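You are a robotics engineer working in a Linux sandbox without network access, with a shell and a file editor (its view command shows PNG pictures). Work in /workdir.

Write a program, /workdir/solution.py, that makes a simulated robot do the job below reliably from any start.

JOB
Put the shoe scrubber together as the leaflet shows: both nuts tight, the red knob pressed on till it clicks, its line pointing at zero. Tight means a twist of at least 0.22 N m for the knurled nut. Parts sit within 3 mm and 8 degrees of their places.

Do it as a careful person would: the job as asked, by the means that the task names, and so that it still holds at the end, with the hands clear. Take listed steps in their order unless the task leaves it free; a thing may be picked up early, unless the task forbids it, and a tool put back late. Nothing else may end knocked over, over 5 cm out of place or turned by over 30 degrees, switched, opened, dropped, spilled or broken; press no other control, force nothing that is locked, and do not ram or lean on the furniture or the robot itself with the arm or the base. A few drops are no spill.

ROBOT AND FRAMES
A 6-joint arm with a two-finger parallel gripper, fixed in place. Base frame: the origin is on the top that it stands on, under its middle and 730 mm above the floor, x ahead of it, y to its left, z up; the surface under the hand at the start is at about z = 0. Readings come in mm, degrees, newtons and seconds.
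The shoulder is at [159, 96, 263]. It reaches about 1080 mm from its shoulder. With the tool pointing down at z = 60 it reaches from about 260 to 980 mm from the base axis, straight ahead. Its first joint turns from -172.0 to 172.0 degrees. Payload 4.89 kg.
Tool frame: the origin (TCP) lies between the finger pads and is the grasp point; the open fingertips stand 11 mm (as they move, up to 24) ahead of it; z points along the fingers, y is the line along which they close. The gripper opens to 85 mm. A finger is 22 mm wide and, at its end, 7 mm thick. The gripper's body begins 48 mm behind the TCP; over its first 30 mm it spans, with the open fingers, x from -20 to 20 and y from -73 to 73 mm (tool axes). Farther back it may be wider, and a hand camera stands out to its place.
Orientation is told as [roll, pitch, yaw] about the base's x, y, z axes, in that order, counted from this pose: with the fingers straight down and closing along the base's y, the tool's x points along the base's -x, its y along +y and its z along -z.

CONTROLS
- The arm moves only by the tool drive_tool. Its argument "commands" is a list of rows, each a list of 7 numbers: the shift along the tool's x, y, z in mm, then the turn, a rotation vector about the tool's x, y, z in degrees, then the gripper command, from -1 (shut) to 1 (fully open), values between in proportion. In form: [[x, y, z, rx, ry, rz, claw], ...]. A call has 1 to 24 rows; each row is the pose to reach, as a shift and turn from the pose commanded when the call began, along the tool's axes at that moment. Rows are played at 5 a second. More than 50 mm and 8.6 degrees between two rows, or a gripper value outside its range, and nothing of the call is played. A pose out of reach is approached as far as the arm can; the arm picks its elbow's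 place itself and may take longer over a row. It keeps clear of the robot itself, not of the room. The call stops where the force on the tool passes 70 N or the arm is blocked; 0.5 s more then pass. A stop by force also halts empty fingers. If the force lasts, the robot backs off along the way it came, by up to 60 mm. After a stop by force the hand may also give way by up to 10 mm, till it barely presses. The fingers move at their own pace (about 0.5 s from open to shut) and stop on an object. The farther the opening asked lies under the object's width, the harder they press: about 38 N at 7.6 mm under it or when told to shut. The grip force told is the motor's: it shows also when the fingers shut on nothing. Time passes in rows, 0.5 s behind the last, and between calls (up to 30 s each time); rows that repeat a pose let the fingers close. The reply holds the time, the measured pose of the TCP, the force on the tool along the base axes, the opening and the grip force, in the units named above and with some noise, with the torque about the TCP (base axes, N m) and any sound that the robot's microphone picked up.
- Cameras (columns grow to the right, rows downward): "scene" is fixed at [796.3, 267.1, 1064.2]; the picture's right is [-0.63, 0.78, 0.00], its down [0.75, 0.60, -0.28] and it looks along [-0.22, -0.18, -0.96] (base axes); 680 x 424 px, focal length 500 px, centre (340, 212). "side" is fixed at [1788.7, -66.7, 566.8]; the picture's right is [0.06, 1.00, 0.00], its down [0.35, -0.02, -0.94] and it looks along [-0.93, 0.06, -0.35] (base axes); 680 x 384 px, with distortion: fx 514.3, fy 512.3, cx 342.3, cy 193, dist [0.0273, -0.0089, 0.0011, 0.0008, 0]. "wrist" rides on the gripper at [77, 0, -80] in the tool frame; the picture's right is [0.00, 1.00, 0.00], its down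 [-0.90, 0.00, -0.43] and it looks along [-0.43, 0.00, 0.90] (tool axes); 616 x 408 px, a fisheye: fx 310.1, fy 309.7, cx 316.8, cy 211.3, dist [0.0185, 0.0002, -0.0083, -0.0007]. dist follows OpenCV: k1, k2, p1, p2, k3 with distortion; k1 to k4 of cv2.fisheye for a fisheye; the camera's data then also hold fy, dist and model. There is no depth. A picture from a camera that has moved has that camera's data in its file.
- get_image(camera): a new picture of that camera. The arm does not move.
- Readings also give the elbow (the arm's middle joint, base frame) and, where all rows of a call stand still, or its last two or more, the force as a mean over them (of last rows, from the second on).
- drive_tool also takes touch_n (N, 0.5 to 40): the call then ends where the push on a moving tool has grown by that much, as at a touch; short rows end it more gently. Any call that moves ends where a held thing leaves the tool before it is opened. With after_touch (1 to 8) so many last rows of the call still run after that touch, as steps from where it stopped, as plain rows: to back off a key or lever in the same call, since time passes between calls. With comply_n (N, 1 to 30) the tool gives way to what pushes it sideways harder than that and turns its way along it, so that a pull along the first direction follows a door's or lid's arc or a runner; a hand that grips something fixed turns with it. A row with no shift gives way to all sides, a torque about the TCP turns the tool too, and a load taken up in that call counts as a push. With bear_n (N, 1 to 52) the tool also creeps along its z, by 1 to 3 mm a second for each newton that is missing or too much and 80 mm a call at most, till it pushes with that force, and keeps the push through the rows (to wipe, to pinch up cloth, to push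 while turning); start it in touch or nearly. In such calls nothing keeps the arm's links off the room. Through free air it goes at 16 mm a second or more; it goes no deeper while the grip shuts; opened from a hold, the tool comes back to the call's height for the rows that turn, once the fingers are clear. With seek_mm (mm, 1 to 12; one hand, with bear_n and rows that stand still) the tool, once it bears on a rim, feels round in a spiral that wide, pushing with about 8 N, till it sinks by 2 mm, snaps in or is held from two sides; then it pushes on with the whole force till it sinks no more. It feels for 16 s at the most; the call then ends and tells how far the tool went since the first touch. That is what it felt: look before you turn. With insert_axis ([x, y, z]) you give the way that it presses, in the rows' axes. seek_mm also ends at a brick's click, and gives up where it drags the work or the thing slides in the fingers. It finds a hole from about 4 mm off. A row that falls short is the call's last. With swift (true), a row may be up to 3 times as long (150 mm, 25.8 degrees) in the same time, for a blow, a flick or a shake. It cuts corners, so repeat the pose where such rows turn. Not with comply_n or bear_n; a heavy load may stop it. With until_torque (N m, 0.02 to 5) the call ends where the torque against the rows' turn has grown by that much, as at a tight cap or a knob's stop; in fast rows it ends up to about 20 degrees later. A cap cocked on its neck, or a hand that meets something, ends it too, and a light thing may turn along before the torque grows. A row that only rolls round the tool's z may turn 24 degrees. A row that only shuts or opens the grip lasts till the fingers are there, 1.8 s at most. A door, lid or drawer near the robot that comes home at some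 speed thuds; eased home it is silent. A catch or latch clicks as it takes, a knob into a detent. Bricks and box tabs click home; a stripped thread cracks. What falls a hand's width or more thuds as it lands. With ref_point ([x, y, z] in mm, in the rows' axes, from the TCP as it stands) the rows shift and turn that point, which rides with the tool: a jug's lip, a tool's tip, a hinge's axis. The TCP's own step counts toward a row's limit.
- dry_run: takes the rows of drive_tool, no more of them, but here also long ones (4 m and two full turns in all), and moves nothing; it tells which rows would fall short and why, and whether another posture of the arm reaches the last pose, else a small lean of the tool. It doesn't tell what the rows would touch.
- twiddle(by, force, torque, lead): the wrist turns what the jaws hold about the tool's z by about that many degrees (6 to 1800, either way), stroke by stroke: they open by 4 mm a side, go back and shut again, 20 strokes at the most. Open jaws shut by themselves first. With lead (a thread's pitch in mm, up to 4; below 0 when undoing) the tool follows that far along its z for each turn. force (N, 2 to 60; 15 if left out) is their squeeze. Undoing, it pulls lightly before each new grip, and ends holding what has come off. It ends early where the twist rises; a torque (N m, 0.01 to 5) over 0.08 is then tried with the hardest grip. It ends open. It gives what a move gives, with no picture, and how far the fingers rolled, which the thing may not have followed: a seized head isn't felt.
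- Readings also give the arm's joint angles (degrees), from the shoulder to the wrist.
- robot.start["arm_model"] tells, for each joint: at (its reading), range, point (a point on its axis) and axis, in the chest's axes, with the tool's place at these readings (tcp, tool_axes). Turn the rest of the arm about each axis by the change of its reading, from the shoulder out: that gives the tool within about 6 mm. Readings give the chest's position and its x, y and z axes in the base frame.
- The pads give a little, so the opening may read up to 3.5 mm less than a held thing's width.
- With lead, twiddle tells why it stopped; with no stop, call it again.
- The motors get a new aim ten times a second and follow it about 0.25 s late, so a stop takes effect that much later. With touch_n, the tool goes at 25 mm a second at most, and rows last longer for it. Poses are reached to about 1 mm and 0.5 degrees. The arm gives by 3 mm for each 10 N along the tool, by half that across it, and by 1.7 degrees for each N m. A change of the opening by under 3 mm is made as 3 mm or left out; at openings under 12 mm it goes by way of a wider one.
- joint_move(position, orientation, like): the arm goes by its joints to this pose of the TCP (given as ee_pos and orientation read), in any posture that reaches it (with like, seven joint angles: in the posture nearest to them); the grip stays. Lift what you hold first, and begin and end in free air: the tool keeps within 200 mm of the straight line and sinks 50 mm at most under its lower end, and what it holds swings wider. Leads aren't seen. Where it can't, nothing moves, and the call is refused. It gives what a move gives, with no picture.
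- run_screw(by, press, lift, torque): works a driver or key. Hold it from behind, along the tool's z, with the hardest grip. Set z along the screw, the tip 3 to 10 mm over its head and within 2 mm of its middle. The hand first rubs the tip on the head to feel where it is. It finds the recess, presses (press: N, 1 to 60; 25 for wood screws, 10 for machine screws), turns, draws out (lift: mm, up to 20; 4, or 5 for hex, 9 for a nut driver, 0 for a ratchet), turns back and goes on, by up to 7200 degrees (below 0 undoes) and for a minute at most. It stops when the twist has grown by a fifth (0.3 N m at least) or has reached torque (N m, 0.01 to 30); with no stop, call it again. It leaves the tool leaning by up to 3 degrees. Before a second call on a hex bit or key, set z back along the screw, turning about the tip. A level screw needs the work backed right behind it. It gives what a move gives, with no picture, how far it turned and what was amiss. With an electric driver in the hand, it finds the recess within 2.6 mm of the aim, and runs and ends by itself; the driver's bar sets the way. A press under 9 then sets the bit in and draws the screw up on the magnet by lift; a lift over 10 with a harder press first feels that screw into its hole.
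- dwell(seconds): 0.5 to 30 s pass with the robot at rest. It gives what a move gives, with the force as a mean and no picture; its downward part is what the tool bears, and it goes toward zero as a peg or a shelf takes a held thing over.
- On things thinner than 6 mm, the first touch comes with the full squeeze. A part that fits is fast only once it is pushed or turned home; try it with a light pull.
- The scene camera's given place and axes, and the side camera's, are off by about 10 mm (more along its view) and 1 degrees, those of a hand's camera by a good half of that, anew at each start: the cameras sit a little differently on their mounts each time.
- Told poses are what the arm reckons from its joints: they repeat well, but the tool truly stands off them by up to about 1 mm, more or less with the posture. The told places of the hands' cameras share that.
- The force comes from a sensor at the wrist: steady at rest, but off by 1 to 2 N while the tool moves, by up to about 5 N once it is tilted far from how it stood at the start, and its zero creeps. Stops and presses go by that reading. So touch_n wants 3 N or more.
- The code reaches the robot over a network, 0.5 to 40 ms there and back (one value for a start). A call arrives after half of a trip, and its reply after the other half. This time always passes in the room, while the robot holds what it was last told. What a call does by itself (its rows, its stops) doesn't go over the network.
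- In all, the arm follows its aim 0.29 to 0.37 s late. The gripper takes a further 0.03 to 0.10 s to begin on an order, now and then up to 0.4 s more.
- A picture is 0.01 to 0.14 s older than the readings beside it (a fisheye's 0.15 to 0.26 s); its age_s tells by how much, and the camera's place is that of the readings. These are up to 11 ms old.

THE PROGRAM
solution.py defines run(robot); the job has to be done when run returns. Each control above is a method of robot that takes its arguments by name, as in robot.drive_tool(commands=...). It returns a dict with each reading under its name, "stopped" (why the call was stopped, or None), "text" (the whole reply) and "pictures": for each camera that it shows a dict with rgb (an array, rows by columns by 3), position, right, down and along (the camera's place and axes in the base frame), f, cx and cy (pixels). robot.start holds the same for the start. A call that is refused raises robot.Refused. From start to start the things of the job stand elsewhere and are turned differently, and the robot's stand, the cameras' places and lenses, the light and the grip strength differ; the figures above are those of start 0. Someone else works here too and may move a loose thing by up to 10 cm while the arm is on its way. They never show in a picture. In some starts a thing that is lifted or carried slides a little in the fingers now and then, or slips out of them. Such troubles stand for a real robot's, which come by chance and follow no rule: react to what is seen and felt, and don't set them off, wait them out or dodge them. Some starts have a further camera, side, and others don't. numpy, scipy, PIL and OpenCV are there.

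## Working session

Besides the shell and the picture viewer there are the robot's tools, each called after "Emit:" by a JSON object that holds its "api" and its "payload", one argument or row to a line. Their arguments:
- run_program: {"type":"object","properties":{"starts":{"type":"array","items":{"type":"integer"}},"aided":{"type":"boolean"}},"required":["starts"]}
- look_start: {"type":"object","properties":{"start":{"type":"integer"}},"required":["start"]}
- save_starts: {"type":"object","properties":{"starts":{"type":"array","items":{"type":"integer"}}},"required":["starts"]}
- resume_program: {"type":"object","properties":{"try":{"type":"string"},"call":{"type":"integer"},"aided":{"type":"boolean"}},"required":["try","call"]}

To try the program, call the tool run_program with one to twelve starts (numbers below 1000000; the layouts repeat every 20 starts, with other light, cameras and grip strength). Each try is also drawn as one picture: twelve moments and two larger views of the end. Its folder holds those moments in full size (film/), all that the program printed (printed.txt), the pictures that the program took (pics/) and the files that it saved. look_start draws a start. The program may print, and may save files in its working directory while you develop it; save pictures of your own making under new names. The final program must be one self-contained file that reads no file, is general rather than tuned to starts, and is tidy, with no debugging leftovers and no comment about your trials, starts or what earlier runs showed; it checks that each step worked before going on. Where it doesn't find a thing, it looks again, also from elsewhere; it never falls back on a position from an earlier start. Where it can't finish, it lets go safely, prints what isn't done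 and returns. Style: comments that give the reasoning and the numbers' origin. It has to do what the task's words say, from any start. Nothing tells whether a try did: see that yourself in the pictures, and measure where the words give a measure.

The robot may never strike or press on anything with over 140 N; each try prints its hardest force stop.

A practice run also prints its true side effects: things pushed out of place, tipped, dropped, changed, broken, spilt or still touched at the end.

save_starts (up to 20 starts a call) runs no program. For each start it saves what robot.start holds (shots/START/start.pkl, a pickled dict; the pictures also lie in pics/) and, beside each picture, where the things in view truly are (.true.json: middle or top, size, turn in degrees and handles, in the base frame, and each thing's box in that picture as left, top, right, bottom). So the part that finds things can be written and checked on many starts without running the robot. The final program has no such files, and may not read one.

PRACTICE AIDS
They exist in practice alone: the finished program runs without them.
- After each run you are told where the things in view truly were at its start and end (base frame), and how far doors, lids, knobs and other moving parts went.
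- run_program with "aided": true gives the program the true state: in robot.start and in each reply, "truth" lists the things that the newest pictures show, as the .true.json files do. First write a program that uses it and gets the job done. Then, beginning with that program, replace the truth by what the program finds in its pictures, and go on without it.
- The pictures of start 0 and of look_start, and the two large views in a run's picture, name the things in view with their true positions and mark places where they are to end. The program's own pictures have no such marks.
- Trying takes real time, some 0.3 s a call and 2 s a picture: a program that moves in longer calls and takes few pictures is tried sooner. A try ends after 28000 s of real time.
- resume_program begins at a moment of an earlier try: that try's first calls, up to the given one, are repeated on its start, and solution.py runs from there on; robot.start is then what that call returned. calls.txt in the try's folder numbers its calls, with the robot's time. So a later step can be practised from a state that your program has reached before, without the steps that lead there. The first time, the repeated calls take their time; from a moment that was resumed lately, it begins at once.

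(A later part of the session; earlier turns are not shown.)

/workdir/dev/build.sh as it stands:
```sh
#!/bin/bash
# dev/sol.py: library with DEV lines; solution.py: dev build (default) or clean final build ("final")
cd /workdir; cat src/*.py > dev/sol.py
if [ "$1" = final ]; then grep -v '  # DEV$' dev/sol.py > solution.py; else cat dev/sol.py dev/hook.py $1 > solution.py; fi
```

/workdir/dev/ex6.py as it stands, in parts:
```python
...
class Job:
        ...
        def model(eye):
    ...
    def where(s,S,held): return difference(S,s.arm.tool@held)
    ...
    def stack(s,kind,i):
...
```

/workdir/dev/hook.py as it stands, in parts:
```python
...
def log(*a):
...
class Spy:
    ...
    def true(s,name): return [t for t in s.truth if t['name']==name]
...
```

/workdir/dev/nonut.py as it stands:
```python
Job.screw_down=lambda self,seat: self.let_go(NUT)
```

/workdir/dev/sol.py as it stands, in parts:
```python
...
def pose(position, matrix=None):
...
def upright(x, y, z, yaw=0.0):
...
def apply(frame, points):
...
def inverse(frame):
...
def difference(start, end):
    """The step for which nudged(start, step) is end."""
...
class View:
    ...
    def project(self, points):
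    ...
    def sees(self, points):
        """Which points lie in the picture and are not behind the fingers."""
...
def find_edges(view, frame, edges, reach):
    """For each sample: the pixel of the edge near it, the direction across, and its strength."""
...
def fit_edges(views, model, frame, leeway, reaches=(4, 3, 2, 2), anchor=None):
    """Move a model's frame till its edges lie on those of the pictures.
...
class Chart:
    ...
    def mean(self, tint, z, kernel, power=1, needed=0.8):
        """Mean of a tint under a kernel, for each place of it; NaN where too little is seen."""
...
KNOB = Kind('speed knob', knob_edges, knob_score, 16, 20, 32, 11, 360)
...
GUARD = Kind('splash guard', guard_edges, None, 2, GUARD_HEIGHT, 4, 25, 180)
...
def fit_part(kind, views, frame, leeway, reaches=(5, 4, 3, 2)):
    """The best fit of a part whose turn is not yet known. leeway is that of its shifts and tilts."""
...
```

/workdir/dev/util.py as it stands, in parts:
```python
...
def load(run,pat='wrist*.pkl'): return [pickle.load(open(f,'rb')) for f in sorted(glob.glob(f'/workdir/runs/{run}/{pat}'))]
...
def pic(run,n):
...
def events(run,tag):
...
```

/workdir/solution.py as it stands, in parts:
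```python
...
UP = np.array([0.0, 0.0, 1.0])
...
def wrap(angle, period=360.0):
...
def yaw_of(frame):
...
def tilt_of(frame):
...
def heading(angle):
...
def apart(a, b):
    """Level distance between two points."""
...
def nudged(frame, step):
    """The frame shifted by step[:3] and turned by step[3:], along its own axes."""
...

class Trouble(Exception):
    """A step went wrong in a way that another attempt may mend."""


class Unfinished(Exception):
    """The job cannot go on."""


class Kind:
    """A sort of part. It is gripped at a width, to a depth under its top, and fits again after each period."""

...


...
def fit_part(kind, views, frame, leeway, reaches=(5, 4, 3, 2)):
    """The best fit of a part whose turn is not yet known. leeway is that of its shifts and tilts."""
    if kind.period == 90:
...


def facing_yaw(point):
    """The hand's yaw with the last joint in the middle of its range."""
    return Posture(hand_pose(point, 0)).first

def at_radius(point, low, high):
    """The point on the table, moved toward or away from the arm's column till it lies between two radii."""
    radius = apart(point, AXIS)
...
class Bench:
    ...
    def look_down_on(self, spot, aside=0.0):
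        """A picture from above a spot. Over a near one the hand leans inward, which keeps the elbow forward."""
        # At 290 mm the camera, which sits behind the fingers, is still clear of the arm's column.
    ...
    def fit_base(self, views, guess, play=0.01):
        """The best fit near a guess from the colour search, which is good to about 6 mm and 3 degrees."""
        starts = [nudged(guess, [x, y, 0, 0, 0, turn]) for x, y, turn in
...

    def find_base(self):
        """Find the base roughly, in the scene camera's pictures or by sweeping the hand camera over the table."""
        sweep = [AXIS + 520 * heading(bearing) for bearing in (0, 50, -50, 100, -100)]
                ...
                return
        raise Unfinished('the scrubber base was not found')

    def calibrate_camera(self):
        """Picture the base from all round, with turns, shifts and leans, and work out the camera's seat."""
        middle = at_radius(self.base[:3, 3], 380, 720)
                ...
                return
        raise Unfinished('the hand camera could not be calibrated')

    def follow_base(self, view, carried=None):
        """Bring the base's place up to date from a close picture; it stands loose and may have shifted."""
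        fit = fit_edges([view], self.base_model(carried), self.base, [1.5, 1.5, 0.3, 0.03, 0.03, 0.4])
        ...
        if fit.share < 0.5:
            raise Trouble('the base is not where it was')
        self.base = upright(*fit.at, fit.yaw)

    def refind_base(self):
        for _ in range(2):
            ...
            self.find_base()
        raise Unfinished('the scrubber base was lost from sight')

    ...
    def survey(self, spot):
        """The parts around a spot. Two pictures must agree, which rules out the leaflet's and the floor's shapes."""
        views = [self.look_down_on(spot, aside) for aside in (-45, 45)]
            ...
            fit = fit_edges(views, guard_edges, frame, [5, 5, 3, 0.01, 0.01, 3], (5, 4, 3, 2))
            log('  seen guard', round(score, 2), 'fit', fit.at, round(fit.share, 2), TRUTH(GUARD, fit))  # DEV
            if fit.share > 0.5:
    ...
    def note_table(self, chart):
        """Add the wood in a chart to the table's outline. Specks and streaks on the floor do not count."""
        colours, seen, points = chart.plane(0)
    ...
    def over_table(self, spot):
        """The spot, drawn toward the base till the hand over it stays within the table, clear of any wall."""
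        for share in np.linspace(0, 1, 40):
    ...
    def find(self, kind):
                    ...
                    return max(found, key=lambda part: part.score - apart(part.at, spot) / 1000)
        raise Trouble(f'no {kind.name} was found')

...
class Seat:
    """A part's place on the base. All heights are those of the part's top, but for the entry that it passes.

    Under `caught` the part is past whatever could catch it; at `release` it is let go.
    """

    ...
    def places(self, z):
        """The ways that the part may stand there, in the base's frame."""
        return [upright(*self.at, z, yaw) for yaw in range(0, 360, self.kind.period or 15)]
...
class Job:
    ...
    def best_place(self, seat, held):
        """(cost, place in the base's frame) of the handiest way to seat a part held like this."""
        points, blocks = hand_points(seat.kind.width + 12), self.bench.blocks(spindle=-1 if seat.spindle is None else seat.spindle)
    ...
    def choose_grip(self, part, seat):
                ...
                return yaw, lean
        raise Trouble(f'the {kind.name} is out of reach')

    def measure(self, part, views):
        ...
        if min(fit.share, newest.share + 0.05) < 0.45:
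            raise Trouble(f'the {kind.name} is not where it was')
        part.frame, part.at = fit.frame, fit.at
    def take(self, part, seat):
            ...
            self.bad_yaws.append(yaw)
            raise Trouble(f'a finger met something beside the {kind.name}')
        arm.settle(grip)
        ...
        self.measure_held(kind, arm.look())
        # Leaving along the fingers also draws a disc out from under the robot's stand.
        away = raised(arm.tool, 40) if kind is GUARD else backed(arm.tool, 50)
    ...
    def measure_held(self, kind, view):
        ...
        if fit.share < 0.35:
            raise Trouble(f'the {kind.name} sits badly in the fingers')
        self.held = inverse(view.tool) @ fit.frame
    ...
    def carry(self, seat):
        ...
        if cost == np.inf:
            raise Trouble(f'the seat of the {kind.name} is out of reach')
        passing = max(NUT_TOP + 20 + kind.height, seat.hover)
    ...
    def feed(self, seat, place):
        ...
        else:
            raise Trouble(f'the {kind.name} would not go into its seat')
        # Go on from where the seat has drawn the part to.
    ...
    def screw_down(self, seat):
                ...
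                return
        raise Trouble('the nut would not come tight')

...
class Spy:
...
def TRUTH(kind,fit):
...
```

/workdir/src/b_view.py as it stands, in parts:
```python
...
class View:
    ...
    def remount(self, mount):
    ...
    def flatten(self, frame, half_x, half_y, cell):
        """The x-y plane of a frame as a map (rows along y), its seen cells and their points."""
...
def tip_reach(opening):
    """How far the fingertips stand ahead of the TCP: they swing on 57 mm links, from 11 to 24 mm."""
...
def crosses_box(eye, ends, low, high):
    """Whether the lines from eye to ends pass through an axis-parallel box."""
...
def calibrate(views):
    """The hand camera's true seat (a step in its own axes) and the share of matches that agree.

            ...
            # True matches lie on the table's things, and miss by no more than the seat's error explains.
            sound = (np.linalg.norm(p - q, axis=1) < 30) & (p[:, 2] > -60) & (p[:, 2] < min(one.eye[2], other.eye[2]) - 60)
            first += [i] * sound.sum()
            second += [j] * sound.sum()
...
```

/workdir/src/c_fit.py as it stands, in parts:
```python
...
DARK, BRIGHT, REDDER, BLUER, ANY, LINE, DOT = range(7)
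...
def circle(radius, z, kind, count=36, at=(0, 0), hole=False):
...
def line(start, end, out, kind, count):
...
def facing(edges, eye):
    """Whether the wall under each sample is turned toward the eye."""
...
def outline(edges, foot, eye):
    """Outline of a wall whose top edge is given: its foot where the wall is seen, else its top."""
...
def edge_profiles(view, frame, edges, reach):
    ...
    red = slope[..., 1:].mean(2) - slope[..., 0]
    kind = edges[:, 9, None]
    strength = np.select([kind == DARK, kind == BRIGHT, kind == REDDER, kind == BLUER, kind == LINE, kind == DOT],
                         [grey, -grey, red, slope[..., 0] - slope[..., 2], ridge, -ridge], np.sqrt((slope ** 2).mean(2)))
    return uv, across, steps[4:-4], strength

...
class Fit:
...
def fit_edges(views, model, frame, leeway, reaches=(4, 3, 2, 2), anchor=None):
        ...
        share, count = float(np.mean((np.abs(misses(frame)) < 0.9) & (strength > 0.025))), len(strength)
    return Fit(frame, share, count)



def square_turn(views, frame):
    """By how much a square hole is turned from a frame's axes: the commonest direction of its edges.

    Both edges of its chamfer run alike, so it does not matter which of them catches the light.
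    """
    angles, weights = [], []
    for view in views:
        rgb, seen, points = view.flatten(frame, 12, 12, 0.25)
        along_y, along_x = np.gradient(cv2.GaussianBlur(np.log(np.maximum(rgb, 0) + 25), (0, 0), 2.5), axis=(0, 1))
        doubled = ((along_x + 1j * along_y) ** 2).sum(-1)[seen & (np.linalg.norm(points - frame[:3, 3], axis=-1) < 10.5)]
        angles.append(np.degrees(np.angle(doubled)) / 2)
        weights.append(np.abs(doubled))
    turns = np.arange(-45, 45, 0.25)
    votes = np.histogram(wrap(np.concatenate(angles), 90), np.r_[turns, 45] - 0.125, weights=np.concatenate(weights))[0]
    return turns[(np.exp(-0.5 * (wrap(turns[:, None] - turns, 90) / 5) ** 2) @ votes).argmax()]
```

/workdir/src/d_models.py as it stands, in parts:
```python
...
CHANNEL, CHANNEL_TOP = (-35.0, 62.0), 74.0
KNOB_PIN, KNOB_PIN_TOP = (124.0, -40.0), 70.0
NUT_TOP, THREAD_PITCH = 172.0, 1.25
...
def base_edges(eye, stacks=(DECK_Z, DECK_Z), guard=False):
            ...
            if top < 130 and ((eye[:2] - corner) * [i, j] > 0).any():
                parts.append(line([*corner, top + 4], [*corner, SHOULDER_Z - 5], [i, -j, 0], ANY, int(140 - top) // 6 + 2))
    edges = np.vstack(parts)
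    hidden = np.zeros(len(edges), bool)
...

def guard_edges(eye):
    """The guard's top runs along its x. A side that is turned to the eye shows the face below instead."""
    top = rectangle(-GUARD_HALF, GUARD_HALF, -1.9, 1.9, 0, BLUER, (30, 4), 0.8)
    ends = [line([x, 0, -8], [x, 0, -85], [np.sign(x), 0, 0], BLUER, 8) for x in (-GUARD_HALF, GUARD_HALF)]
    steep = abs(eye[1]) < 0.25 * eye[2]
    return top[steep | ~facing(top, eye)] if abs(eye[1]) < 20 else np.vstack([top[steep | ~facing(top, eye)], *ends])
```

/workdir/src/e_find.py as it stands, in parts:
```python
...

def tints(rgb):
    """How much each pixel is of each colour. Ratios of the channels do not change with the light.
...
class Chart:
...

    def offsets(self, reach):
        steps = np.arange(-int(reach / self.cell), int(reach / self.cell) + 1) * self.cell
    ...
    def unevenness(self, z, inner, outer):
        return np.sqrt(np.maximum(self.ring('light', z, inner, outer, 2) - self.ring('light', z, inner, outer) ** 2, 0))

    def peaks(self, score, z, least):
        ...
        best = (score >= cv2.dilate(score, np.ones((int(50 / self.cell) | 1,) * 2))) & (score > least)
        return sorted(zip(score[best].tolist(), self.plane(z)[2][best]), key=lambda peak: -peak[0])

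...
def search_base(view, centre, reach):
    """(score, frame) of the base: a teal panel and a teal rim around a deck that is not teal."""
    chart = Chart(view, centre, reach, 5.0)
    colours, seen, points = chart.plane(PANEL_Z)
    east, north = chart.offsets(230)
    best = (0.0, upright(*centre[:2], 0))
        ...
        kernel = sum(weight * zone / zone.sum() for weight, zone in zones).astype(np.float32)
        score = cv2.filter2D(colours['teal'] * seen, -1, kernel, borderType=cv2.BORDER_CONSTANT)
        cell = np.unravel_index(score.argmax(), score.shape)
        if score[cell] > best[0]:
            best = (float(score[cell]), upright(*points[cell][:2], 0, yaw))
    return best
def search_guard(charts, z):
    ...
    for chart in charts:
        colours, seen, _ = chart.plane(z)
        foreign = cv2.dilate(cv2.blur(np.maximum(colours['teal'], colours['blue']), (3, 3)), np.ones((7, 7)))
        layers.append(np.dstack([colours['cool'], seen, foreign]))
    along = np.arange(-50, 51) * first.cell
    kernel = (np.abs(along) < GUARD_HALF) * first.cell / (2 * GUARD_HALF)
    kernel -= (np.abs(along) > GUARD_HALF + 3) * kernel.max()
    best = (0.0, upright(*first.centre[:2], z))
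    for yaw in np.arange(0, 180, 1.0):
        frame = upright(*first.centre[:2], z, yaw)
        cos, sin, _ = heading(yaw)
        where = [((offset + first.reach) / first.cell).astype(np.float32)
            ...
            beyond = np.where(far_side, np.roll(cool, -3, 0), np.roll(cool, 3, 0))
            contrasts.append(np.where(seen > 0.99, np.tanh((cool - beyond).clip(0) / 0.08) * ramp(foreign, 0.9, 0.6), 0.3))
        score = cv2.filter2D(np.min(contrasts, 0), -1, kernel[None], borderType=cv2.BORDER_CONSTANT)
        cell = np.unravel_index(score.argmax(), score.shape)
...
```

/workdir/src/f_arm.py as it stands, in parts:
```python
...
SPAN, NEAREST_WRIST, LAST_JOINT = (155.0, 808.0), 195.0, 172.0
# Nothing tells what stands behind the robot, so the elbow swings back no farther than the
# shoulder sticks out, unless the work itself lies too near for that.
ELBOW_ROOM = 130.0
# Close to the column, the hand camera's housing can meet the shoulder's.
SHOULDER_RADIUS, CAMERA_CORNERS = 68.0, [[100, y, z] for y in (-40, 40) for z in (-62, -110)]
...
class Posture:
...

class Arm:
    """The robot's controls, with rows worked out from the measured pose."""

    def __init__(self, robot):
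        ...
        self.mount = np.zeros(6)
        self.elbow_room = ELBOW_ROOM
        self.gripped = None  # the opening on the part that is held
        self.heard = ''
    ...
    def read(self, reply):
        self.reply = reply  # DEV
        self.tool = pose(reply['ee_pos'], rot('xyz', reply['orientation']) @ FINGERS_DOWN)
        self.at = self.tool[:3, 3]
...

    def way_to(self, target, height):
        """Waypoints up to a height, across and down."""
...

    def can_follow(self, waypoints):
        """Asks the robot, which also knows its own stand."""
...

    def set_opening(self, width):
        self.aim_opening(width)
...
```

```bash
cd /workdir/dev && cat > exp_held.py <<'E'
from util import *
import os,collections
def as_seen(view,model,frame):
    edges=model(apply(inverse(frame),view.eye)); edges=edges[view.sees(apply(frame,edges[:,:3]))]
    uv,across,strength=find_edges(view,frame,edges,2)
    here=view.project(apply(frame,edges[:,:3])); out=view.project(apply(frame,edges[:,:3]+edges[:,6:9]))-here
    edges[:,:3]+=edges[:,6:9]*(((uv-here)*across).sum(1)/(out*across).sum(1))[:,None]
    return edges[strength>0.04]
R=collections.defaultdict(list)
for run in sorted(glob.glob('/workdir/runs/019*')):
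    run=os.path.basename(run); ref=None
    for kind,last,l in events(run,('held','grip','measure')):
        if l.startswith('measure'):
            a=l[l.index('[')+1:l.index(']')].split(); frame=upright(*map(float,a),float(l[l.index(']')+1:].split()[0])); continue
        if l.startswith('grip'): ref=None; continue
        v,T=pic(run,last)
        if ref is None:
            lee=[2,2,.05,.05,.05]
            fit=fit_edges([v],kind.edges,frame,[*lee,3 if kind in(KNOB,GUARD) else .1],(6,4,3,2))
            if kind.period==90: fit=fit_part(kind,[v],fit.frame,lee,(3,2))
            ref=inverse(v.tool)@fit.frame; E=as_seen(v,kind.edges,fit.frame); continue
        exp=v.tool@ref
        a=fit_edges([v],lambda e:E,exp,[2,2,.01,.01,.01,.1],(4,3,2))
        b=fit_edges([v],lambda e:E,exp,[2,2,5,8,8,.1],(4,3,2))
        c=fit_edges([v],lambda e:E,exp,[.01]*6,(2,))
        d=lambda f:difference(v.tool,f.frame@inverse(ref)@pose([0,0,0]))
        da=inverse(v.tool)[:3,:3]@(a.at-exp[:3,3]); db=inverse(v.tool)[:3,:3]@(b.at-exp[:3,3])
        rb=inverse(v.tool)[:3,:3]@Rotation.from_matrix(b.frame[:3,:3]@exp[:3,:3].T).as_rotvec(degrees=True)
        R[kind.name].append([da[0],da[1],a.share,db[0],db[2],rb[1],b.share,c.share,len(E)])
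        if abs(da[0])>0.8 or c.share<0.5: print(run,kind.name,last,np.array(R[kind.name][-1]))
for k,r in R.items():
    r=np.array(r); print(k,len(r)); print('  sd ',r.std(0)); print('  min',r.min(0)); print('  max',r.max(0))
E
python exp_held.py
```

```text
019_start102 seal collar 16 [-0.56  0.3   0.92 -0.7   0.22 -0.02  0.92  0.45 62.  ]
019_start102 seal collar 18 [-0.54  0.5   0.63 -0.94  0.62 -0.9   0.72  0.23 62.  ]
019_start102 blue brush disc 45 [-0.74 -0.21  0.88 -0.4  -0.46  0.32  0.91  0.47 57.  ]
019_start102 splash guard 131 [ 0.17 -0.43  0.96  0.32  0.17 -0.67  1.    0.17 24.  ]
019_start102 splash guard 134 [ 0.23 -0.23  0.92  0.55  0.28 -1.35  0.88  0.46 24.  ]
019_start103 speed knob 123 [ 0.64 -0.31  0.98  0.44  0.24 -0.26  0.98  0.3  44.  ]
019_start105 yellow brush disc 63 [-0.48 -0.07  0.85 -0.16 -0.49 -0.33  0.84  0.47 56.  ]
019_start105 speed knob 123 [-0.46  0.59  0.95 -0.36 -0.14  0.29  0.95  0.33 45.  ]
019_start105 speed knob 124 [-0.25  0.64  0.98 -0.41  0.21  0.04  0.98  0.38 45.  ]
019_start107 seal collar 17 [-0.76  0.5   0.9  -0.59 -0.26 -0.01  0.9   0.48 54.  ]
019_start107 blue brush disc 42 [-0.56  0.15  0.9  -0.51 -0.06  0.02  0.92  0.39 62.  ]
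019_start107 splash guard 113 [-0.71 -0.23  0.58  0.73  2.95 -9.57  0.83  0.29 24.  ]
019_start107 splash guard 114 [ 0.63  0.33  0.5   0.17  2.52 -8.9   0.92  0.12 24.  ]
019_start107 splash guard 115 [ 0.33  0.32  0.25 -0.05  2.28 -8.82  0.67  0.04 24.  ]
019_start107 splash guard 123 [-0.43 -0.22  0.92 -0.4  -0.18  2.44  0.88  0.46 24.  ]
019_start108 knurled nut 97 [ 0.69  0.13  1.    0.45  0.31 -0.01  1.    0.35 46.  ]
019_start108 splash guard 116 [-0.42  0.71  0.88 -0.43 -0.09  0.49  0.88  0.04 24.  ]
019_start108 splash guard 117 [-0.23  0.66  0.71 -0.17  0.95 -1.13  0.75  0.12 24.  ]
019_start108 soap cup 156 [-0.5  -0.01  0.96 -0.66  0.17 -0.54  0.98  0.29 56.  ]
019_start109 seal collar 26 [-0.72  0.03  0.86 -0.96  0.1   1.5   0.84  0.38 64.  ]
019_start109 blue brush disc 45 [-0.5   0.02  0.84 -0.58  0.11  0.07  0.86  0.45 58.  ]
019_start109 blue brush disc 46 [-0.45  0.15  0.88 -0.63  0.2   0.29  0.88  0.45 58.  ]
019_start118 seal collar 31 [-0.4   0.17  0.89 -0.33 -0.18 -0.02  0.92  0.47 64.  ]
019_start118 yellow brush disc 60 [ 0.47 -0.36  0.67  0.68 -0.19 -0.61  0.72  0.35 61.  ]
019_start118 yellow brush disc 61 [ 0.21 -0.56  0.73  0.34 -0.13 -0.47  0.75  0.38 61.  ]
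019_start118 white brush disc 87 [ 0.85  0.05  0.75  0.85 -0.   -0.22  0.75  0.29 56.  ]
019_start118 white brush disc 88 [ 0.79  0.23  0.79  0.55  0.37 -0.05  0.8   0.27 56.  ]
019_start118 knurled nut 105 [-0.12 -0.62  1.   -0.32  0.25  0.16  1.    0.43 44.  ]
019_start118 splash guard 117 [ 0.32  0.37  0.65  0.2  -0.59  1.18  0.61  0.3  23.  ]
019_start118 splash guard 120 [ 0.38  0.3   0.57  0.27 -0.06  1.57  0.74  0.35 23.  ]
019_start119 yellow brush disc 56 [-0.38  0.5   0.74 -0.1  -0.43  0.17  0.74  0.36 55.  ]
019_start119 white brush disc 81 [-0.71 -0.03  1.   -0.39 -0.49  0.11  1.    0.18 56.  ]
019_start119 splash guard 109 [ 0.48  0.21  0.5   0.2  -1.63  2.92  0.75  0.25 20.  ]
019_start119 soap cup 151 [-0.37  0.49  0.98 -0.19 -0.25  0.03  0.98  0.46 54.  ]
019_start119 soap cup 152 [-0.84  0.69  0.75 -1.03  0.59  0.52  0.62  0.11 54.  ]
019_start119 soap cup 153 [-0.48  0.44  0.71 -0.16 -0.49 -0.02  0.75  0.31 54.  ]
seal collar 63
  sd  [0.26 0.2  0.09 0.23 0.28 0.42 0.09 0.15 3.68]
  min [-0.76 -0.36  0.58 -0.96 -0.37 -0.99  0.55  0.23 53.  ]
  max [ 0.42  0.5   1.    0.17  0.75  1.5   1.    1.   66.  ]
blue brush disc 48
  sd  [0.28 0.22 0.08 0.27 0.22 0.24 0.09 0.17 3.46]
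  min [-0.74 -0.55  0.7  -0.63 -0.48 -0.87  0.68  0.39 47.  ]
  max [ 0.46  0.48  1.    0.49  0.53  0.52  1.    1.   62.  ]
yellow brush disc 42
  sd  [0.26 0.23 0.08 0.19 0.25 0.2  0.07 0.19 2.52]
  min [-0.48 -0.56  0.67 -0.3  -0.51 -0.61  0.72  0.35 54.  ]
  max [ 0.47  0.53  1.    0.68  0.33  0.43  1.    1.   61.  ]
white brush disc 42
  sd  [0.33 0.19 0.1  0.3  0.28 0.25 0.09 0.2  1.24]
  min [-0.71 -0.39  0.69 -0.47 -0.78 -1.    0.7   0.18 56.  ]
  max [ 0.85  0.41  1.    0.85  0.37  0.71  1.    1.   59.  ]
knurled nut 42
  sd  [0.28 0.24 0.02 0.23 0.2  0.16 0.02 0.18 1.49]
  min [-0.41 -0.62  0.93 -0.35 -0.42 -0.32  0.93  0.35 44.  ]
  max [ 0.69  0.42  1.    0.59  0.35  0.38  1.    1.   50.  ]
splash guard 28
  sd  [0.34 0.26 0.19 0.33 1.   3.09 0.13 0.28 1.24]
  min [-0.71 -0.43  0.25 -0.44 -1.63 -9.57  0.57  0.04 20.  ]
  max [ 0.63  0.71  1.    0.73  2.95  2.92  1.    1.   24.  ]
speed knob 12
  sd  [0.32 0.29 0.02 0.24 0.25 0.2  0.02 0.28 1.48]
  min [-0.46 -0.31  0.95 -0.41 -0.5  -0.44  0.95  0.3  41.  ]
  max [ 0.64  0.64  1.    0.44  0.24  0.29  1.    1.   45.  ]
soap cup 12
  sd  [0.38 0.28 0.09 0.42 0.31 0.31 0.11 0.27 2.18]
  min [-0.84 -0.21  0.71 -1.03 -0.49 -0.54  0.62  0.11 54.  ]
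  max [ 0.48  0.69  1.    0.45  0.59  0.52  1.    0.93 60.  ]
```

```bash
cd /workdir && python - <<'E'
import glob,collections,re
import numpy as np
C=collections.defaultdict(list); Z=collections.defaultdict(list)
for f in glob.glob('runs/019*/log.txt'):
    kind=None;n=0;m=None
    for l in open(f):
        if l.startswith('grip'): kind=' '.join(l.split()[1:3])
        if l.startswith('measure'): m=l
        if l.startswith('held') and m:
            e=re.search(r'ERR \[(.*?)\]',m); 
            if e: Z[kind].append([float(x) for x in e[1].split()])
            m=None
        if l.startswith('feed'): n+=1
        if l.startswith(('seated','TROUBLE')) and n: C[kind].append(n); n=0
for k in C: print(k,sorted(C[k]),'measure err mean',np.mean(Z[k],0).round(2),'sd',np.std(Z[k],0).round(2))
E
python - <<'E'
import json,numpy as np
for s in (0,3,2,9,18):
    names={}
    for cam in ('scene','wrist','side'):
        try: T=json.load(open(f'/workdir/shots/{s}/pics/000_{cam}.true.json'))
        except: continue
        T=T if isinstance(T,list) else T['things']
        for t in T:
            if not any(w in t['name'] for w in ('disc','collar','nut','knob','cup','guard')): names[t['name']]=(t['centre'],t['size'],t['yaw'])
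    print(s,names)
E
```

```text
seal collar [1, 1, 1, 1, 1, 1, 1, 1, 1, 1, 1, 1, 1, 1, 1, 1, 2, 2, 4, 7] measure err mean [-0.27  0.09  0.28] sd [0.4  0.42 0.59]
blue brush [1, 1, 1, 1, 1, 1, 1, 1, 1, 1, 1, 1, 1, 1, 1, 2] measure err mean [-0.39 -0.07  0.08] sd [0.67 0.5  0.84]
yellow brush [1, 1, 1, 1, 1, 1, 1, 1, 1, 1, 1, 2, 4, 5] measure err mean [-0.27 -0.13 -0.2 ] sd [0.63 0.53 0.94]
white brush [1, 1, 1, 1, 1, 1, 1, 1, 1, 1, 1, 4, 4, 4] measure err mean [-0.35  0.04  0.09] sd [0.66 0.43 0.54]
knurled nut [1, 1, 1, 1, 1, 1, 1, 1, 1, 1, 1, 2, 2, 4] measure err mean [-0.01 -0.11  0.14] sd [0.39 0.37 0.77]
splash guard [1, 1, 4, 4, 10, 10, 10, 10, 10] measure err mean [-0.06 -0.59 -1.09] sd [0.4  0.4  0.75]
speed knob [1, 2, 6, 6] measure err mean [ 0.03 -0.58  0.97] sd [0.79 0.33 0.71]
soap cup [1, 1, 1, 1] measure err mean [0.28 0.28 0.02] sd [0.63 0.4  0.24]Traceback (most recent call last):
  File "<stdin>", line 9, in <module>
KeyError: 'size'
```

```bash
cd /workdir && python - <<'E'
import glob,collections,re
for f in sorted(glob.glob('runs/019*/log.txt')):
    kind=None;buf=[];held=''
    for l in open(f):
        if l.startswith('grip'): kind=' '.join(l.split()[1:3])
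        if l.startswith('held'): held=l
        if l.startswith('feed'): buf.append(re.sub(r'\s+',' ',l[5:].strip()))
        if l.startswith(('seated','TROUBLE')) and buf:
            if 3<len(buf)<10: print(f[5:17],kind,held[held.index('ERR'):].strip(),'|',l[:70].strip()); print('    ',*[b[b.index('['):b.index(']')+1] for b in buf])
            buf=[]
E
python - <<'E'
import json,numpy as np
for s in (0,3,2,9,18):
    names={}
    for cam in ('scene','wrist','side'):
        try: T=json.load(open(f'/workdir/shots/{s}/pics/000_{cam}.true.json'))
        except: continue
        T=T if isinstance(T,list) else T['things']
        for t in T:
            if not any(w in t['name'] for w in ('disc','collar','nut','knob','cup','guard')): names[t['name']]=(t.get('centre') or t.get('top'),t.get('size'),t.get('yaw'))
    print(s,names)
E
```

```text
019_start103 speed knob ERR [-1.4 -0.2  1.7] yaw -1 tilt 0 | seated speed knob [-0.59 -0.18  0.08  1.78] 0.89 56 ERR [-0.  -0.3  0.
     [-0.07 -0.55 85.91 0.21] [-0. 0.36 86.41 -0.29] [ 0.72 -0.02 86.11 0.21] [-0.89 -0.17 86.21 -0.29] [ 0.09 1.24 87.11 0.21] [-0.17 -0.55 81.81 -0.29]
019_start105 seal collar ERR [ 0.  -0.4  0.8] yaw 0 tilt 0 | seated seal collar [-0.07  0.3  -0.29  0.  ] 0.76 49 ERR [ 0.6 -0.8  0
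     [ -0.46 -0.17 156.15 -0.14] [ -0.1 0.32 156.65 -0.14] [ 0.15 -0.15 157.45 0.36] [ -0.67 -0.05 146.95 -0.14]
019_start105 yellow brush ERR [-0.5  0.4  1.4] yaw -1 tilt 0 | seated yellow brush disc [-0.12  0.12  0.37  0.  ] 0.75 36 ERR [-0.4 -
     [ 0.03 1.1 167.48 0.03] [ 0.31 0.34 168.89 0.03] [ 1.2 0.22 169.57 0.03] [ -0.48 0.68 167.39 0.03] [ 0.04 0.95 159.07 0.23]
019_start105 yellow brush ERR [0.2 0.4 0.4] yaw 2 tilt 0 | seated yellow brush disc [ 0.05 -0.25 -1.04  0.  ] 0.78 37 ERR [ 1.1 -
     [ -1.19 0.28 167.88 0.1 ] [ -0.36 0.17 168.79 0.2 ] [ 1.06 -0.17 170.18 -0.2 ] [ -1.33 0.44 159.27 0.2 ]
019_start105 white brush ERR [0.4 0.3 0.1] yaw 1 tilt 0 | seated white brush disc [-0.21 -0.51 -0.03  0.  ] 0.68 38 ERR [-0.1 -0
     [ -0.52 0.45 167.67 0.37] [ -0.68 0.24 167.47 -0.13] [ 0.79 0.4 168.87 0.07] [ -0.86 -0.49 159.36 0.07]
019_start105 knurled nut ERR [-0.6 -0.   1.8] yaw 0 tilt 0 | seated knurled nut [-0.08 -0.01  0.54  0.  ] 0.15 52 ERR [ 1.  -0.6 -5
     [ -0.49 0.31 184.65 -0.2 ] [ -0.12 -0.06 185.35 0.2 ] [ 0.68 -0.24 185.75 -0.3 ] [ -1.22 0.04 180.25 0.2 ]
019_start105 speed knob ERR [-0.1  0.7  1.8] yaw -0 tilt 0 | seated speed knob [-0.55 -0.7  -0.44  0.29] 0.91 57 ERR [ 0.3 -0.2  0.
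     [-0.07 -0.48 87.07 -0.09] [ 0.07 0.35 87.47 0.31] [ 0.07 -0.33 86.77 -0.19] [-0.63 0.25 87.07 0.31] [-0.23 1.35 87.87 -0.18] [-0.83 -1.31 82.88 -0.19]
019_start108 white brush ERR [-0.6 -0.3  0.5] yaw -1 tilt 0 | seated white brush disc [-0.18 -0.02 -0.22  0.  ] 0.79 38 ERR [-0.2 -0
     [ -0.08 0.33 168.74 0.07] [ 0.23 0.35 168.84 0.07] [ 1.27 -0.6 169.64 -0.23] [ -0.6 0.62 159.34 0.17]
019_start108 splash guard ERR [-0.5  0.  -1.8] yaw 0 tilt 0 | seated splash guard [-0.11  0.01 -0.48 -0.03] 0.88 40 ERR [ 0.5 -0.5 -
     [ 0.14 -0.12 182.11 0.22] [ 0.14 -0.12 182.21 0.22] [ -0.04 1.43 184.7 -0.28] [ 0.28 -0.95 167.31 -0.08]
019_start116 seal collar ERR [-0.9  0.5  1.3] yaw 3 tilt 0 | seated seal collar [-0.43 -0.3  -1.19 -0.  ] 0.81 48 ERR [-0.7  0.6  0
     [ 0.12 -0.59 156.59 0.05] [ 0.23 0.52 156.58 0.05] [ 0.24 -0.13 156.79 0.15] [ -0.19 0.29 155.79 -0.35] [ -0.1 0.81 155.99 0.15] [ 0.04 0.45 155.49 -0.25] [ -0.14 0.17 151.29 4.75]
019_start119 white brush ERR [-1.7 -0.2  0.4] yaw 0 tilt 0 | seated white brush disc [-0.36 -0.3  -0.81  0.  ] 0.53 40 ERR [-1.1  0
     [ -0.04 -0.06 170.02 0.12] [ -0.13 -0.01 169.32 0.12] [ 1.08 0.37 170.42 0.12] [ -1.1 -0.82 158.73 -0.38]
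019_start119 splash guard ERR [-0.6  0.  -1.2] yaw -1 tilt 0 | seated splash guard [-0.33  0.18  1.04  0.01] 1.0 40 ERR [-1.1  0.3  1
     [ 0.15 -0.75 181.41 -0.03] [ -0.16 -0.13 182.1 0.07] [ -0.1 1.3 181.03 -0.03] [ 0.13 -0.35 166.7 -0.13]
0 {'scrubber base': ([563.0, 67.0, 82.0], [320.0, 170.0, 164.0], 59.0), 'shoe scrubber leaflet': ([335.0, -169.0, 133.0], [420.0, 193.0, 265.0], 141.0), 'pink t-shirt': ([610.0, -467.0, 46.0], None, None)}
3 {'scrubber base': ([432.0, 440.0, 82.0], [320.0, 170.0, 164.0], -92.0), 'dark parts tray': ([196.0, 410.0, 6.0], [230.0, 280.0, 12.0], -179.0)}
2 {'scrubber base': ([312.0, -489.0, 82.0], [320.0, 170.0, 164.0], -11.0), 'pink t-shirt': ([648.0, -87.0, 46.0], None, None), 'dark brush tray': ([327.0, -157.0, 9.0], [230.0, 280.0, 18.0], -83.0)}
9 {'scrubber base': ([337.0, 43.0, 82.0], [320.0, 170.0, 164.0], 96.0), 'shoe scrubber leaflet': ([633.0, -1.0, 133.0], [420.0, 193.0, 265.0], -82.0)}
18 {'scrubber base': ([324.0, 39.0, 82.0], [320.0, 170.0, 164.0], -8.0), 'dark parts tray': ([335.0, -260.0, 6.0], [230.0, 280.0, 12.0], -90.0), 'shoe scrubber leaflet': ([650.0, 29.0, 133.0], [420.0, 193.0, 265.0], -94.0)}
```

```bash
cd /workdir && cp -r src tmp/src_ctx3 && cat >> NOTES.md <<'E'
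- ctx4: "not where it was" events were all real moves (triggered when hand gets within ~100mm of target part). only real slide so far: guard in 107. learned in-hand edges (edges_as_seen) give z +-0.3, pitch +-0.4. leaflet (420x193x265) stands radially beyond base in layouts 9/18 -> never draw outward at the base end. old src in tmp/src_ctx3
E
python - <<'E'
import re
p='/workdir/src/c_fit.py'; s=open(p).read()
s=s.replace('''    return Fit(frame, share, count)



def square_turn''','''    return Fit(frame, share, count)


def edges_as_seen(view, model, frame):
    """A fitted model's edges, moved onto those of the picture. From this close, no model is exact to a pixel."""
    edges = model(apply(inverse(frame), view.eye))
    edges = edges[view.sees(apply(frame, edges[:, :3]))]
    uv, across, strength = find_edges(view, frame, edges, 2)
    here = view.project(apply(frame, edges[:, :3]))
    millimetre_out = view.project(apply(frame, edges[:, :3] + edges[:, 6:9])) - here
    edges[:, :3] += edges[:, 6:9] * (((uv - here) * across).sum(1) / (millimetre_out * across).sum(1))[:, None]
    return edges[strength > 0.04]


def square_turn''')
s=s.replace('''        along_y, along_x = np.gradient(cv2.GaussianBlur(np.log(np.maximum(rgb, 0) + 25), (0, 0), 2.5), axis=(0, 1))
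        doubled = ((along_x + 1j * along_y) ** 2).sum(-1)[seen & (np.linalg.norm(points - frame[:3, 3], axis=-1) < 10.5)]
''','''        level = cv2.GaussianBlur(np.log(np.maximum(rgb, 0) + 25), (0, 0), 2.5)
        along_y, along_x = np.gradient(level, axis=(0, 1))
        near_hole = seen & (np.linalg.norm(points - frame[:3, 3], axis=-1) < 10.5)
        doubled = ((along_x + 1j * along_y) ** 2).sum(-1)[near_hole]
''')
s=s.replace('''    votes = np.histogram(wrap(np.concatenate(angles), 90), np.r_[turns, 45] - 0.125, weights=np.concatenate(weights))[0]
''','''    votes, _ = np.histogram(wrap(np.concatenate(angles), 90), np.r_[turns, 45] - 0.125, weights=np.concatenate(weights))
''')
s=s.replace('''    strength = np.select([kind == DARK, kind == BRIGHT, kind == REDDER, kind == BLUER, kind == LINE, kind == DOT],
                         [grey, -grey, red, slope[..., 0] - slope[..., 2], ridge, -ridge], np.sqrt((slope ** 2).mean(2)))
''','''    blue = slope[..., 0] - slope[..., 2]
    strength = np.select([kind == DARK, kind == BRIGHT, kind == REDDER, kind == BLUER, kind == LINE, kind == DOT],
                         [grey, -grey, red, blue, ridge, -ridge], np.sqrt((slope ** 2).mean(2)))
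''').replace('''    kind = edges[:, 9, None]
    blue = slope[..., 0] - slope[..., 2]
''','''    blue = slope[..., 0] - slope[..., 2]
    kind = edges[:, 9, None]
''')
open(p,'w').write(s)

p='/workdir/src/b_view.py'; s=open(p).read()
s=s.replace('''            sound = (np.linalg.norm(p - q, axis=1) < 30) & (p[:, 2] > -60) & (p[:, 2] < min(one.eye[2], other.eye[2]) - 60)
''','''            ceiling = min(one.eye[2], other.eye[2]) - 60
            sound = (np.linalg.norm(p - q, axis=1) < 30) & (p[:, 2] > -60) & (p[:, 2] < ceiling)
''')
s=s.replace('and the share of matches that agree.','and the number of matches that agree with it.')
open(p,'w').write(s)

p='/workdir/src/d_models.py'; s=open(p).read()
s=s.replace('''                parts.append(line([*corner, top + 4], [*corner, SHOULDER_Z - 5], [i, -j, 0], ANY, int(140 - top) // 6 + 2))
''','''                count = int(140 - top) // 6 + 2
                parts.append(line([*corner, top + 4], [*corner, SHOULDER_Z - 5], [i, -j, 0], ANY, count))
''')
s=s.replace('''    steep = abs(eye[1]) < 0.25 * eye[2]
    return top[steep | ~facing(top, eye)] if abs(eye[1]) < 20 else np.vstack([top[steep | ~facing(top, eye)], *ends])
''','''    steep = abs(eye[1]) < 0.25 * eye[2]
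    top = top[steep | ~facing(top, eye)]
    return top if abs(eye[1]) < 20 else np.vstack([top, *ends])
''').replace('\n\n\n\ndef guard_edges','\n\n\ndef guard_edges')
open(p,'w').write(s)

p='/workdir/src/e_find.py'; s=open(p).read()
a=s.index('def tints(rgb)'); b=s.index('    def offsets(self, reach)')
s=s[:a]+'''# How much a pixel is of each colour, from u = log(red / green) and v = log(green / blue), which do not
# change with the light. As (u, v), blue is (-0.45, -0.6), teal (-0.45, -0.07), yellow (0.2, 1.2), orange
# (0.6, 0.85), red (0.9, 0) and the wood (0.2, 0.3). Colour casts shift these by about 0.05.
TINTS = {'blue': lambda u, v: ramp(-v, 0.2, 0.38) * ramp(-u, 0.05, 0.2),
         'teal': lambda u, v: ramp(-u, 0.13, 0.27) * ramp(v - 0.4 * u, -0.04, 0.03),
         'yellow': lambda u, v: ramp(v, 0.5, 0.8) * ramp(u, 0.46, 0.36),
         'orange': lambda u, v: ramp(u, 0.35, 0.48) * ramp(v, 0.25, 0.45),
         'red': lambda u, v: ramp(u, 0.33, 0.55) * ramp(v, 0.36, 0.24),
         'grey': lambda u, v: ramp(np.hypot(u, v), 0.26, 0.14),
         'wood': lambda u, v: ramp(u, 0.06, 0.14) * ramp(v, 0.12, 0.2),
         'cool': lambda u, v: np.clip(-u - v, 0, 0.3)}


class Chart:
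    """A view's colours, laid out on level planes around a point. Heights count from that point's."""

    def __init__(self, view, centre, reach, cell=2.5):
        self.view, self.centre, self.reach, self.cell = view, np.asarray(centre, float), reach, cell
        self.planes = {}

    def layer(self, tint, z):
        """A tint, or the logarithm of the 'light', on a plane, and which of its cells are seen."""
        if z not in self.planes:
            rgb, seen, _ = self.view.flatten(pose(self.centre + z * UP), self.reach, self.reach, self.cell)
            self.planes[z] = cv2.split(np.log(np.maximum(rgb, 0) + 8)), seen
        (red, green, blue), seen = self.planes[z]
        values = (red + green + blue) / 3 if tint == 'light' else TINTS[tint](red - green, green - blue)
        return values, seen.astype(np.float32)

    def points(self, rows, columns, z):
        return self.centre + np.stack([columns * self.cell - self.reach, rows * self.cell - self.reach, 0 * rows + z], -1)

    def mean(self, tint, z, kernel, power=1, needed=0.8):
        """Mean of a tint under a kernel, for each place of it; NaN where too little is seen."""
        values, seen = self.layer(tint, z)
        kernel = kernel.astype(np.float32) / kernel.sum()
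        total, share = (cv2.filter2D(layer, -1, kernel, borderType=cv2.BORDER_CONSTANT)
                        for layer in (values ** power * seen, seen))
        return total / np.where(share > needed, share, np.nan)

'''+s[b:]
s=s.replace('''        return np.sqrt(np.maximum(self.ring('light', z, inner, outer, 2) - self.ring('light', z, inner, outer) ** 2, 0))
''','''        variance = self.ring('light', z, inner, outer, 2) - self.ring('light', z, inner, outer) ** 2
        return np.sqrt(np.maximum(variance, 0))
''')
s=s.replace("self.plane(z)[2][best])","self.points(*np.nonzero(best), z))")
s=s.replace('''    chart = Chart(view, centre, reach, 5.0)
    colours, seen, points = chart.plane(PANEL_Z)
''','''    chart = Chart(view, [*centre[:2], 0], reach, 5.0)
    teal, seen = chart.layer('teal', PANEL_Z)
''').replace("colours['teal'] * seen, -1","teal * seen, -1").replace("upright(*points[cell][:2], 0, yaw))","upright(*chart.points(*cell, 0), yaw))")
s=s.replace('''        colours, seen, _ = chart.plane(z)
        foreign = cv2.dilate(cv2.blur(np.maximum(colours['teal'], colours['blue']), (3, 3)), np.ones((7, 7)))
        layers.append(np.dstack([colours['cool'], seen, foreign]))
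''','''        # The base and the blue discs are bluish too, but far more so than the clear guard.
        foreign = np.maximum(chart.layer('teal', z)[0], chart.layer('blue', z)[0])
        layers.append(np.dstack([*chart.layer('cool', z), cv2.dilate(cv2.blur(foreign, (3, 3)), np.ones((7, 7)))]))
''')
s=s.replace('''    best = (0.0, upright(*first.centre[:2], z))
    for yaw in np.arange(0, 180, 1.0):
        frame = upright(*first.centre[:2], z, yaw)
''','''    best = (0.0, pose(first.centre))
    for yaw in range(180):
        frame = upright(*(first.centre + z * UP), yaw)
''')
s=s.replace('''            contrasts.append(np.where(seen > 0.99, np.tanh((cool - beyond).clip(0) / 0.08) * ramp(foreign, 0.9, 0.6), 0.3))
''','''            contrast = np.tanh((cool - beyond).clip(0) / 0.08) * ramp(foreign, 0.9, 0.6)
            contrasts.append(np.where(seen > 0.99, contrast, 0.3))
''')
open(p,'w').write(s.rstrip('\n')+'\n\n')

p='/workdir/src/f_arm.py'; s=open(p).read()
s=s.replace('''# Nothing tells what stands behind the robot, so the elbow swings back no farther than the
# shoulder sticks out, unless the work itself lies too near for that.
ELBOW_ROOM = 130.0
''','''# A wall may stand close behind the robot, so the elbow swings back hardly beyond the
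# shoulder's housing, unless the work itself lies too near for that.
ELBOW_ROOM = 40.0
''')
s=s.replace('''class Arm:
    """The robot's controls''','''class Trouble(Exception):
    """A step went wrong in a way that another attempt may mend."""


class Arm:
    """The robot's controls''')
s=s.replace("        self.elbow_room = ELBOW_ROOM\n","").replace("        self.reply = reply  # DEV\n","")
a=s.index('    def way_to(self'); b=s.index('    def can_follow')
s=s[:a]+'''    def travel(self, *waypoints, step=40.0, hold=3):
        """Go through free air. Where the arm is held up, it goes a little way back as it came."""
        start, target = self.tool, waypoints[-1]
        free = self.move(*waypoints, step=step, hold=hold)
        # Having borne a load, the arm may stand some millimetres beside its aim.
        if free and hold and 3 < np.linalg.norm(self.at - target[:3, 3]) < 15:
            self.move(target, hold=hold)
        if not free or np.linalg.norm(self.at - target[:3, 3]) > 8:
            way = [start, *route([start, *waypoints], 40)]
            here = max(np.argmin([np.linalg.norm(difference(self.tool, tool)) for tool in way]), 1)
            self.move(*way[max(here - 3, 0):here][::-1], step=20)
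            raise Trouble('the arm was held up on its way')

'''+s[b:]
s=s.replace('''    def set_opening(self, width):''','''    def set_opening(self, width):''')
open(p,'w').write(s)
E
cat > src/g_bench.py <<'E'


# ------------------------------------------------------------------ what stands where

TRAVEL_Z = 235.0  # TCP height at which a hanging disc passes 20 mm over the nuts
SURVEY_Z = 330.0  # the fingertips pass 40 mm over the leaflet, the tallest thing on the table
TRAY_RIM = 12.0
GUARD_SAG = 40.0  # how much lower the guard hangs if it slides to the fingertips and swings by 8 degrees


class Unfinished(Exception):
    """The job cannot go on."""


class Kind:
    """A sort of part. It is gripped at a width, to a depth under its top, and fits again after each period."""

    def __init__(self, name, edges, score, radius, height, width, depth, period=None):
        self.name, self.edges, self.score = name, edges, score
        self.radius, self.height, self.width, self.depth, self.period = radius, height, width, depth, period
        self.square_hole = period == 90


COLLAR = Kind('seal collar', collar_edges, collar_score, 25, 14, 30, 8, 90)
BLUE = Kind('blue brush disc', disc_edges, coloured_disc_score('blue'), 41, 26, 30, 10, 90)
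YELLOW = Kind('yellow brush disc', disc_edges, coloured_disc_score('yellow'), 41, 26, 30, 10, 90)
WHITE = Kind('white brush disc', disc_edges, white_disc_score, 41, 26, 30, 10, 90)
NUT = Kind('knurled nut', nut_edges, nut_score, 17, 22, 34, 11)
KNOB = Kind('speed knob', knob_edges, knob_score, 16, 20, 32, 11, 360)
CUP = Kind('soap cup', cup_edges, cup_score, 21, 46, 42, 18)
GUARD = Kind('splash guard', guard_edges, None, 2, GUARD_HEIGHT, 4, 25, 180)
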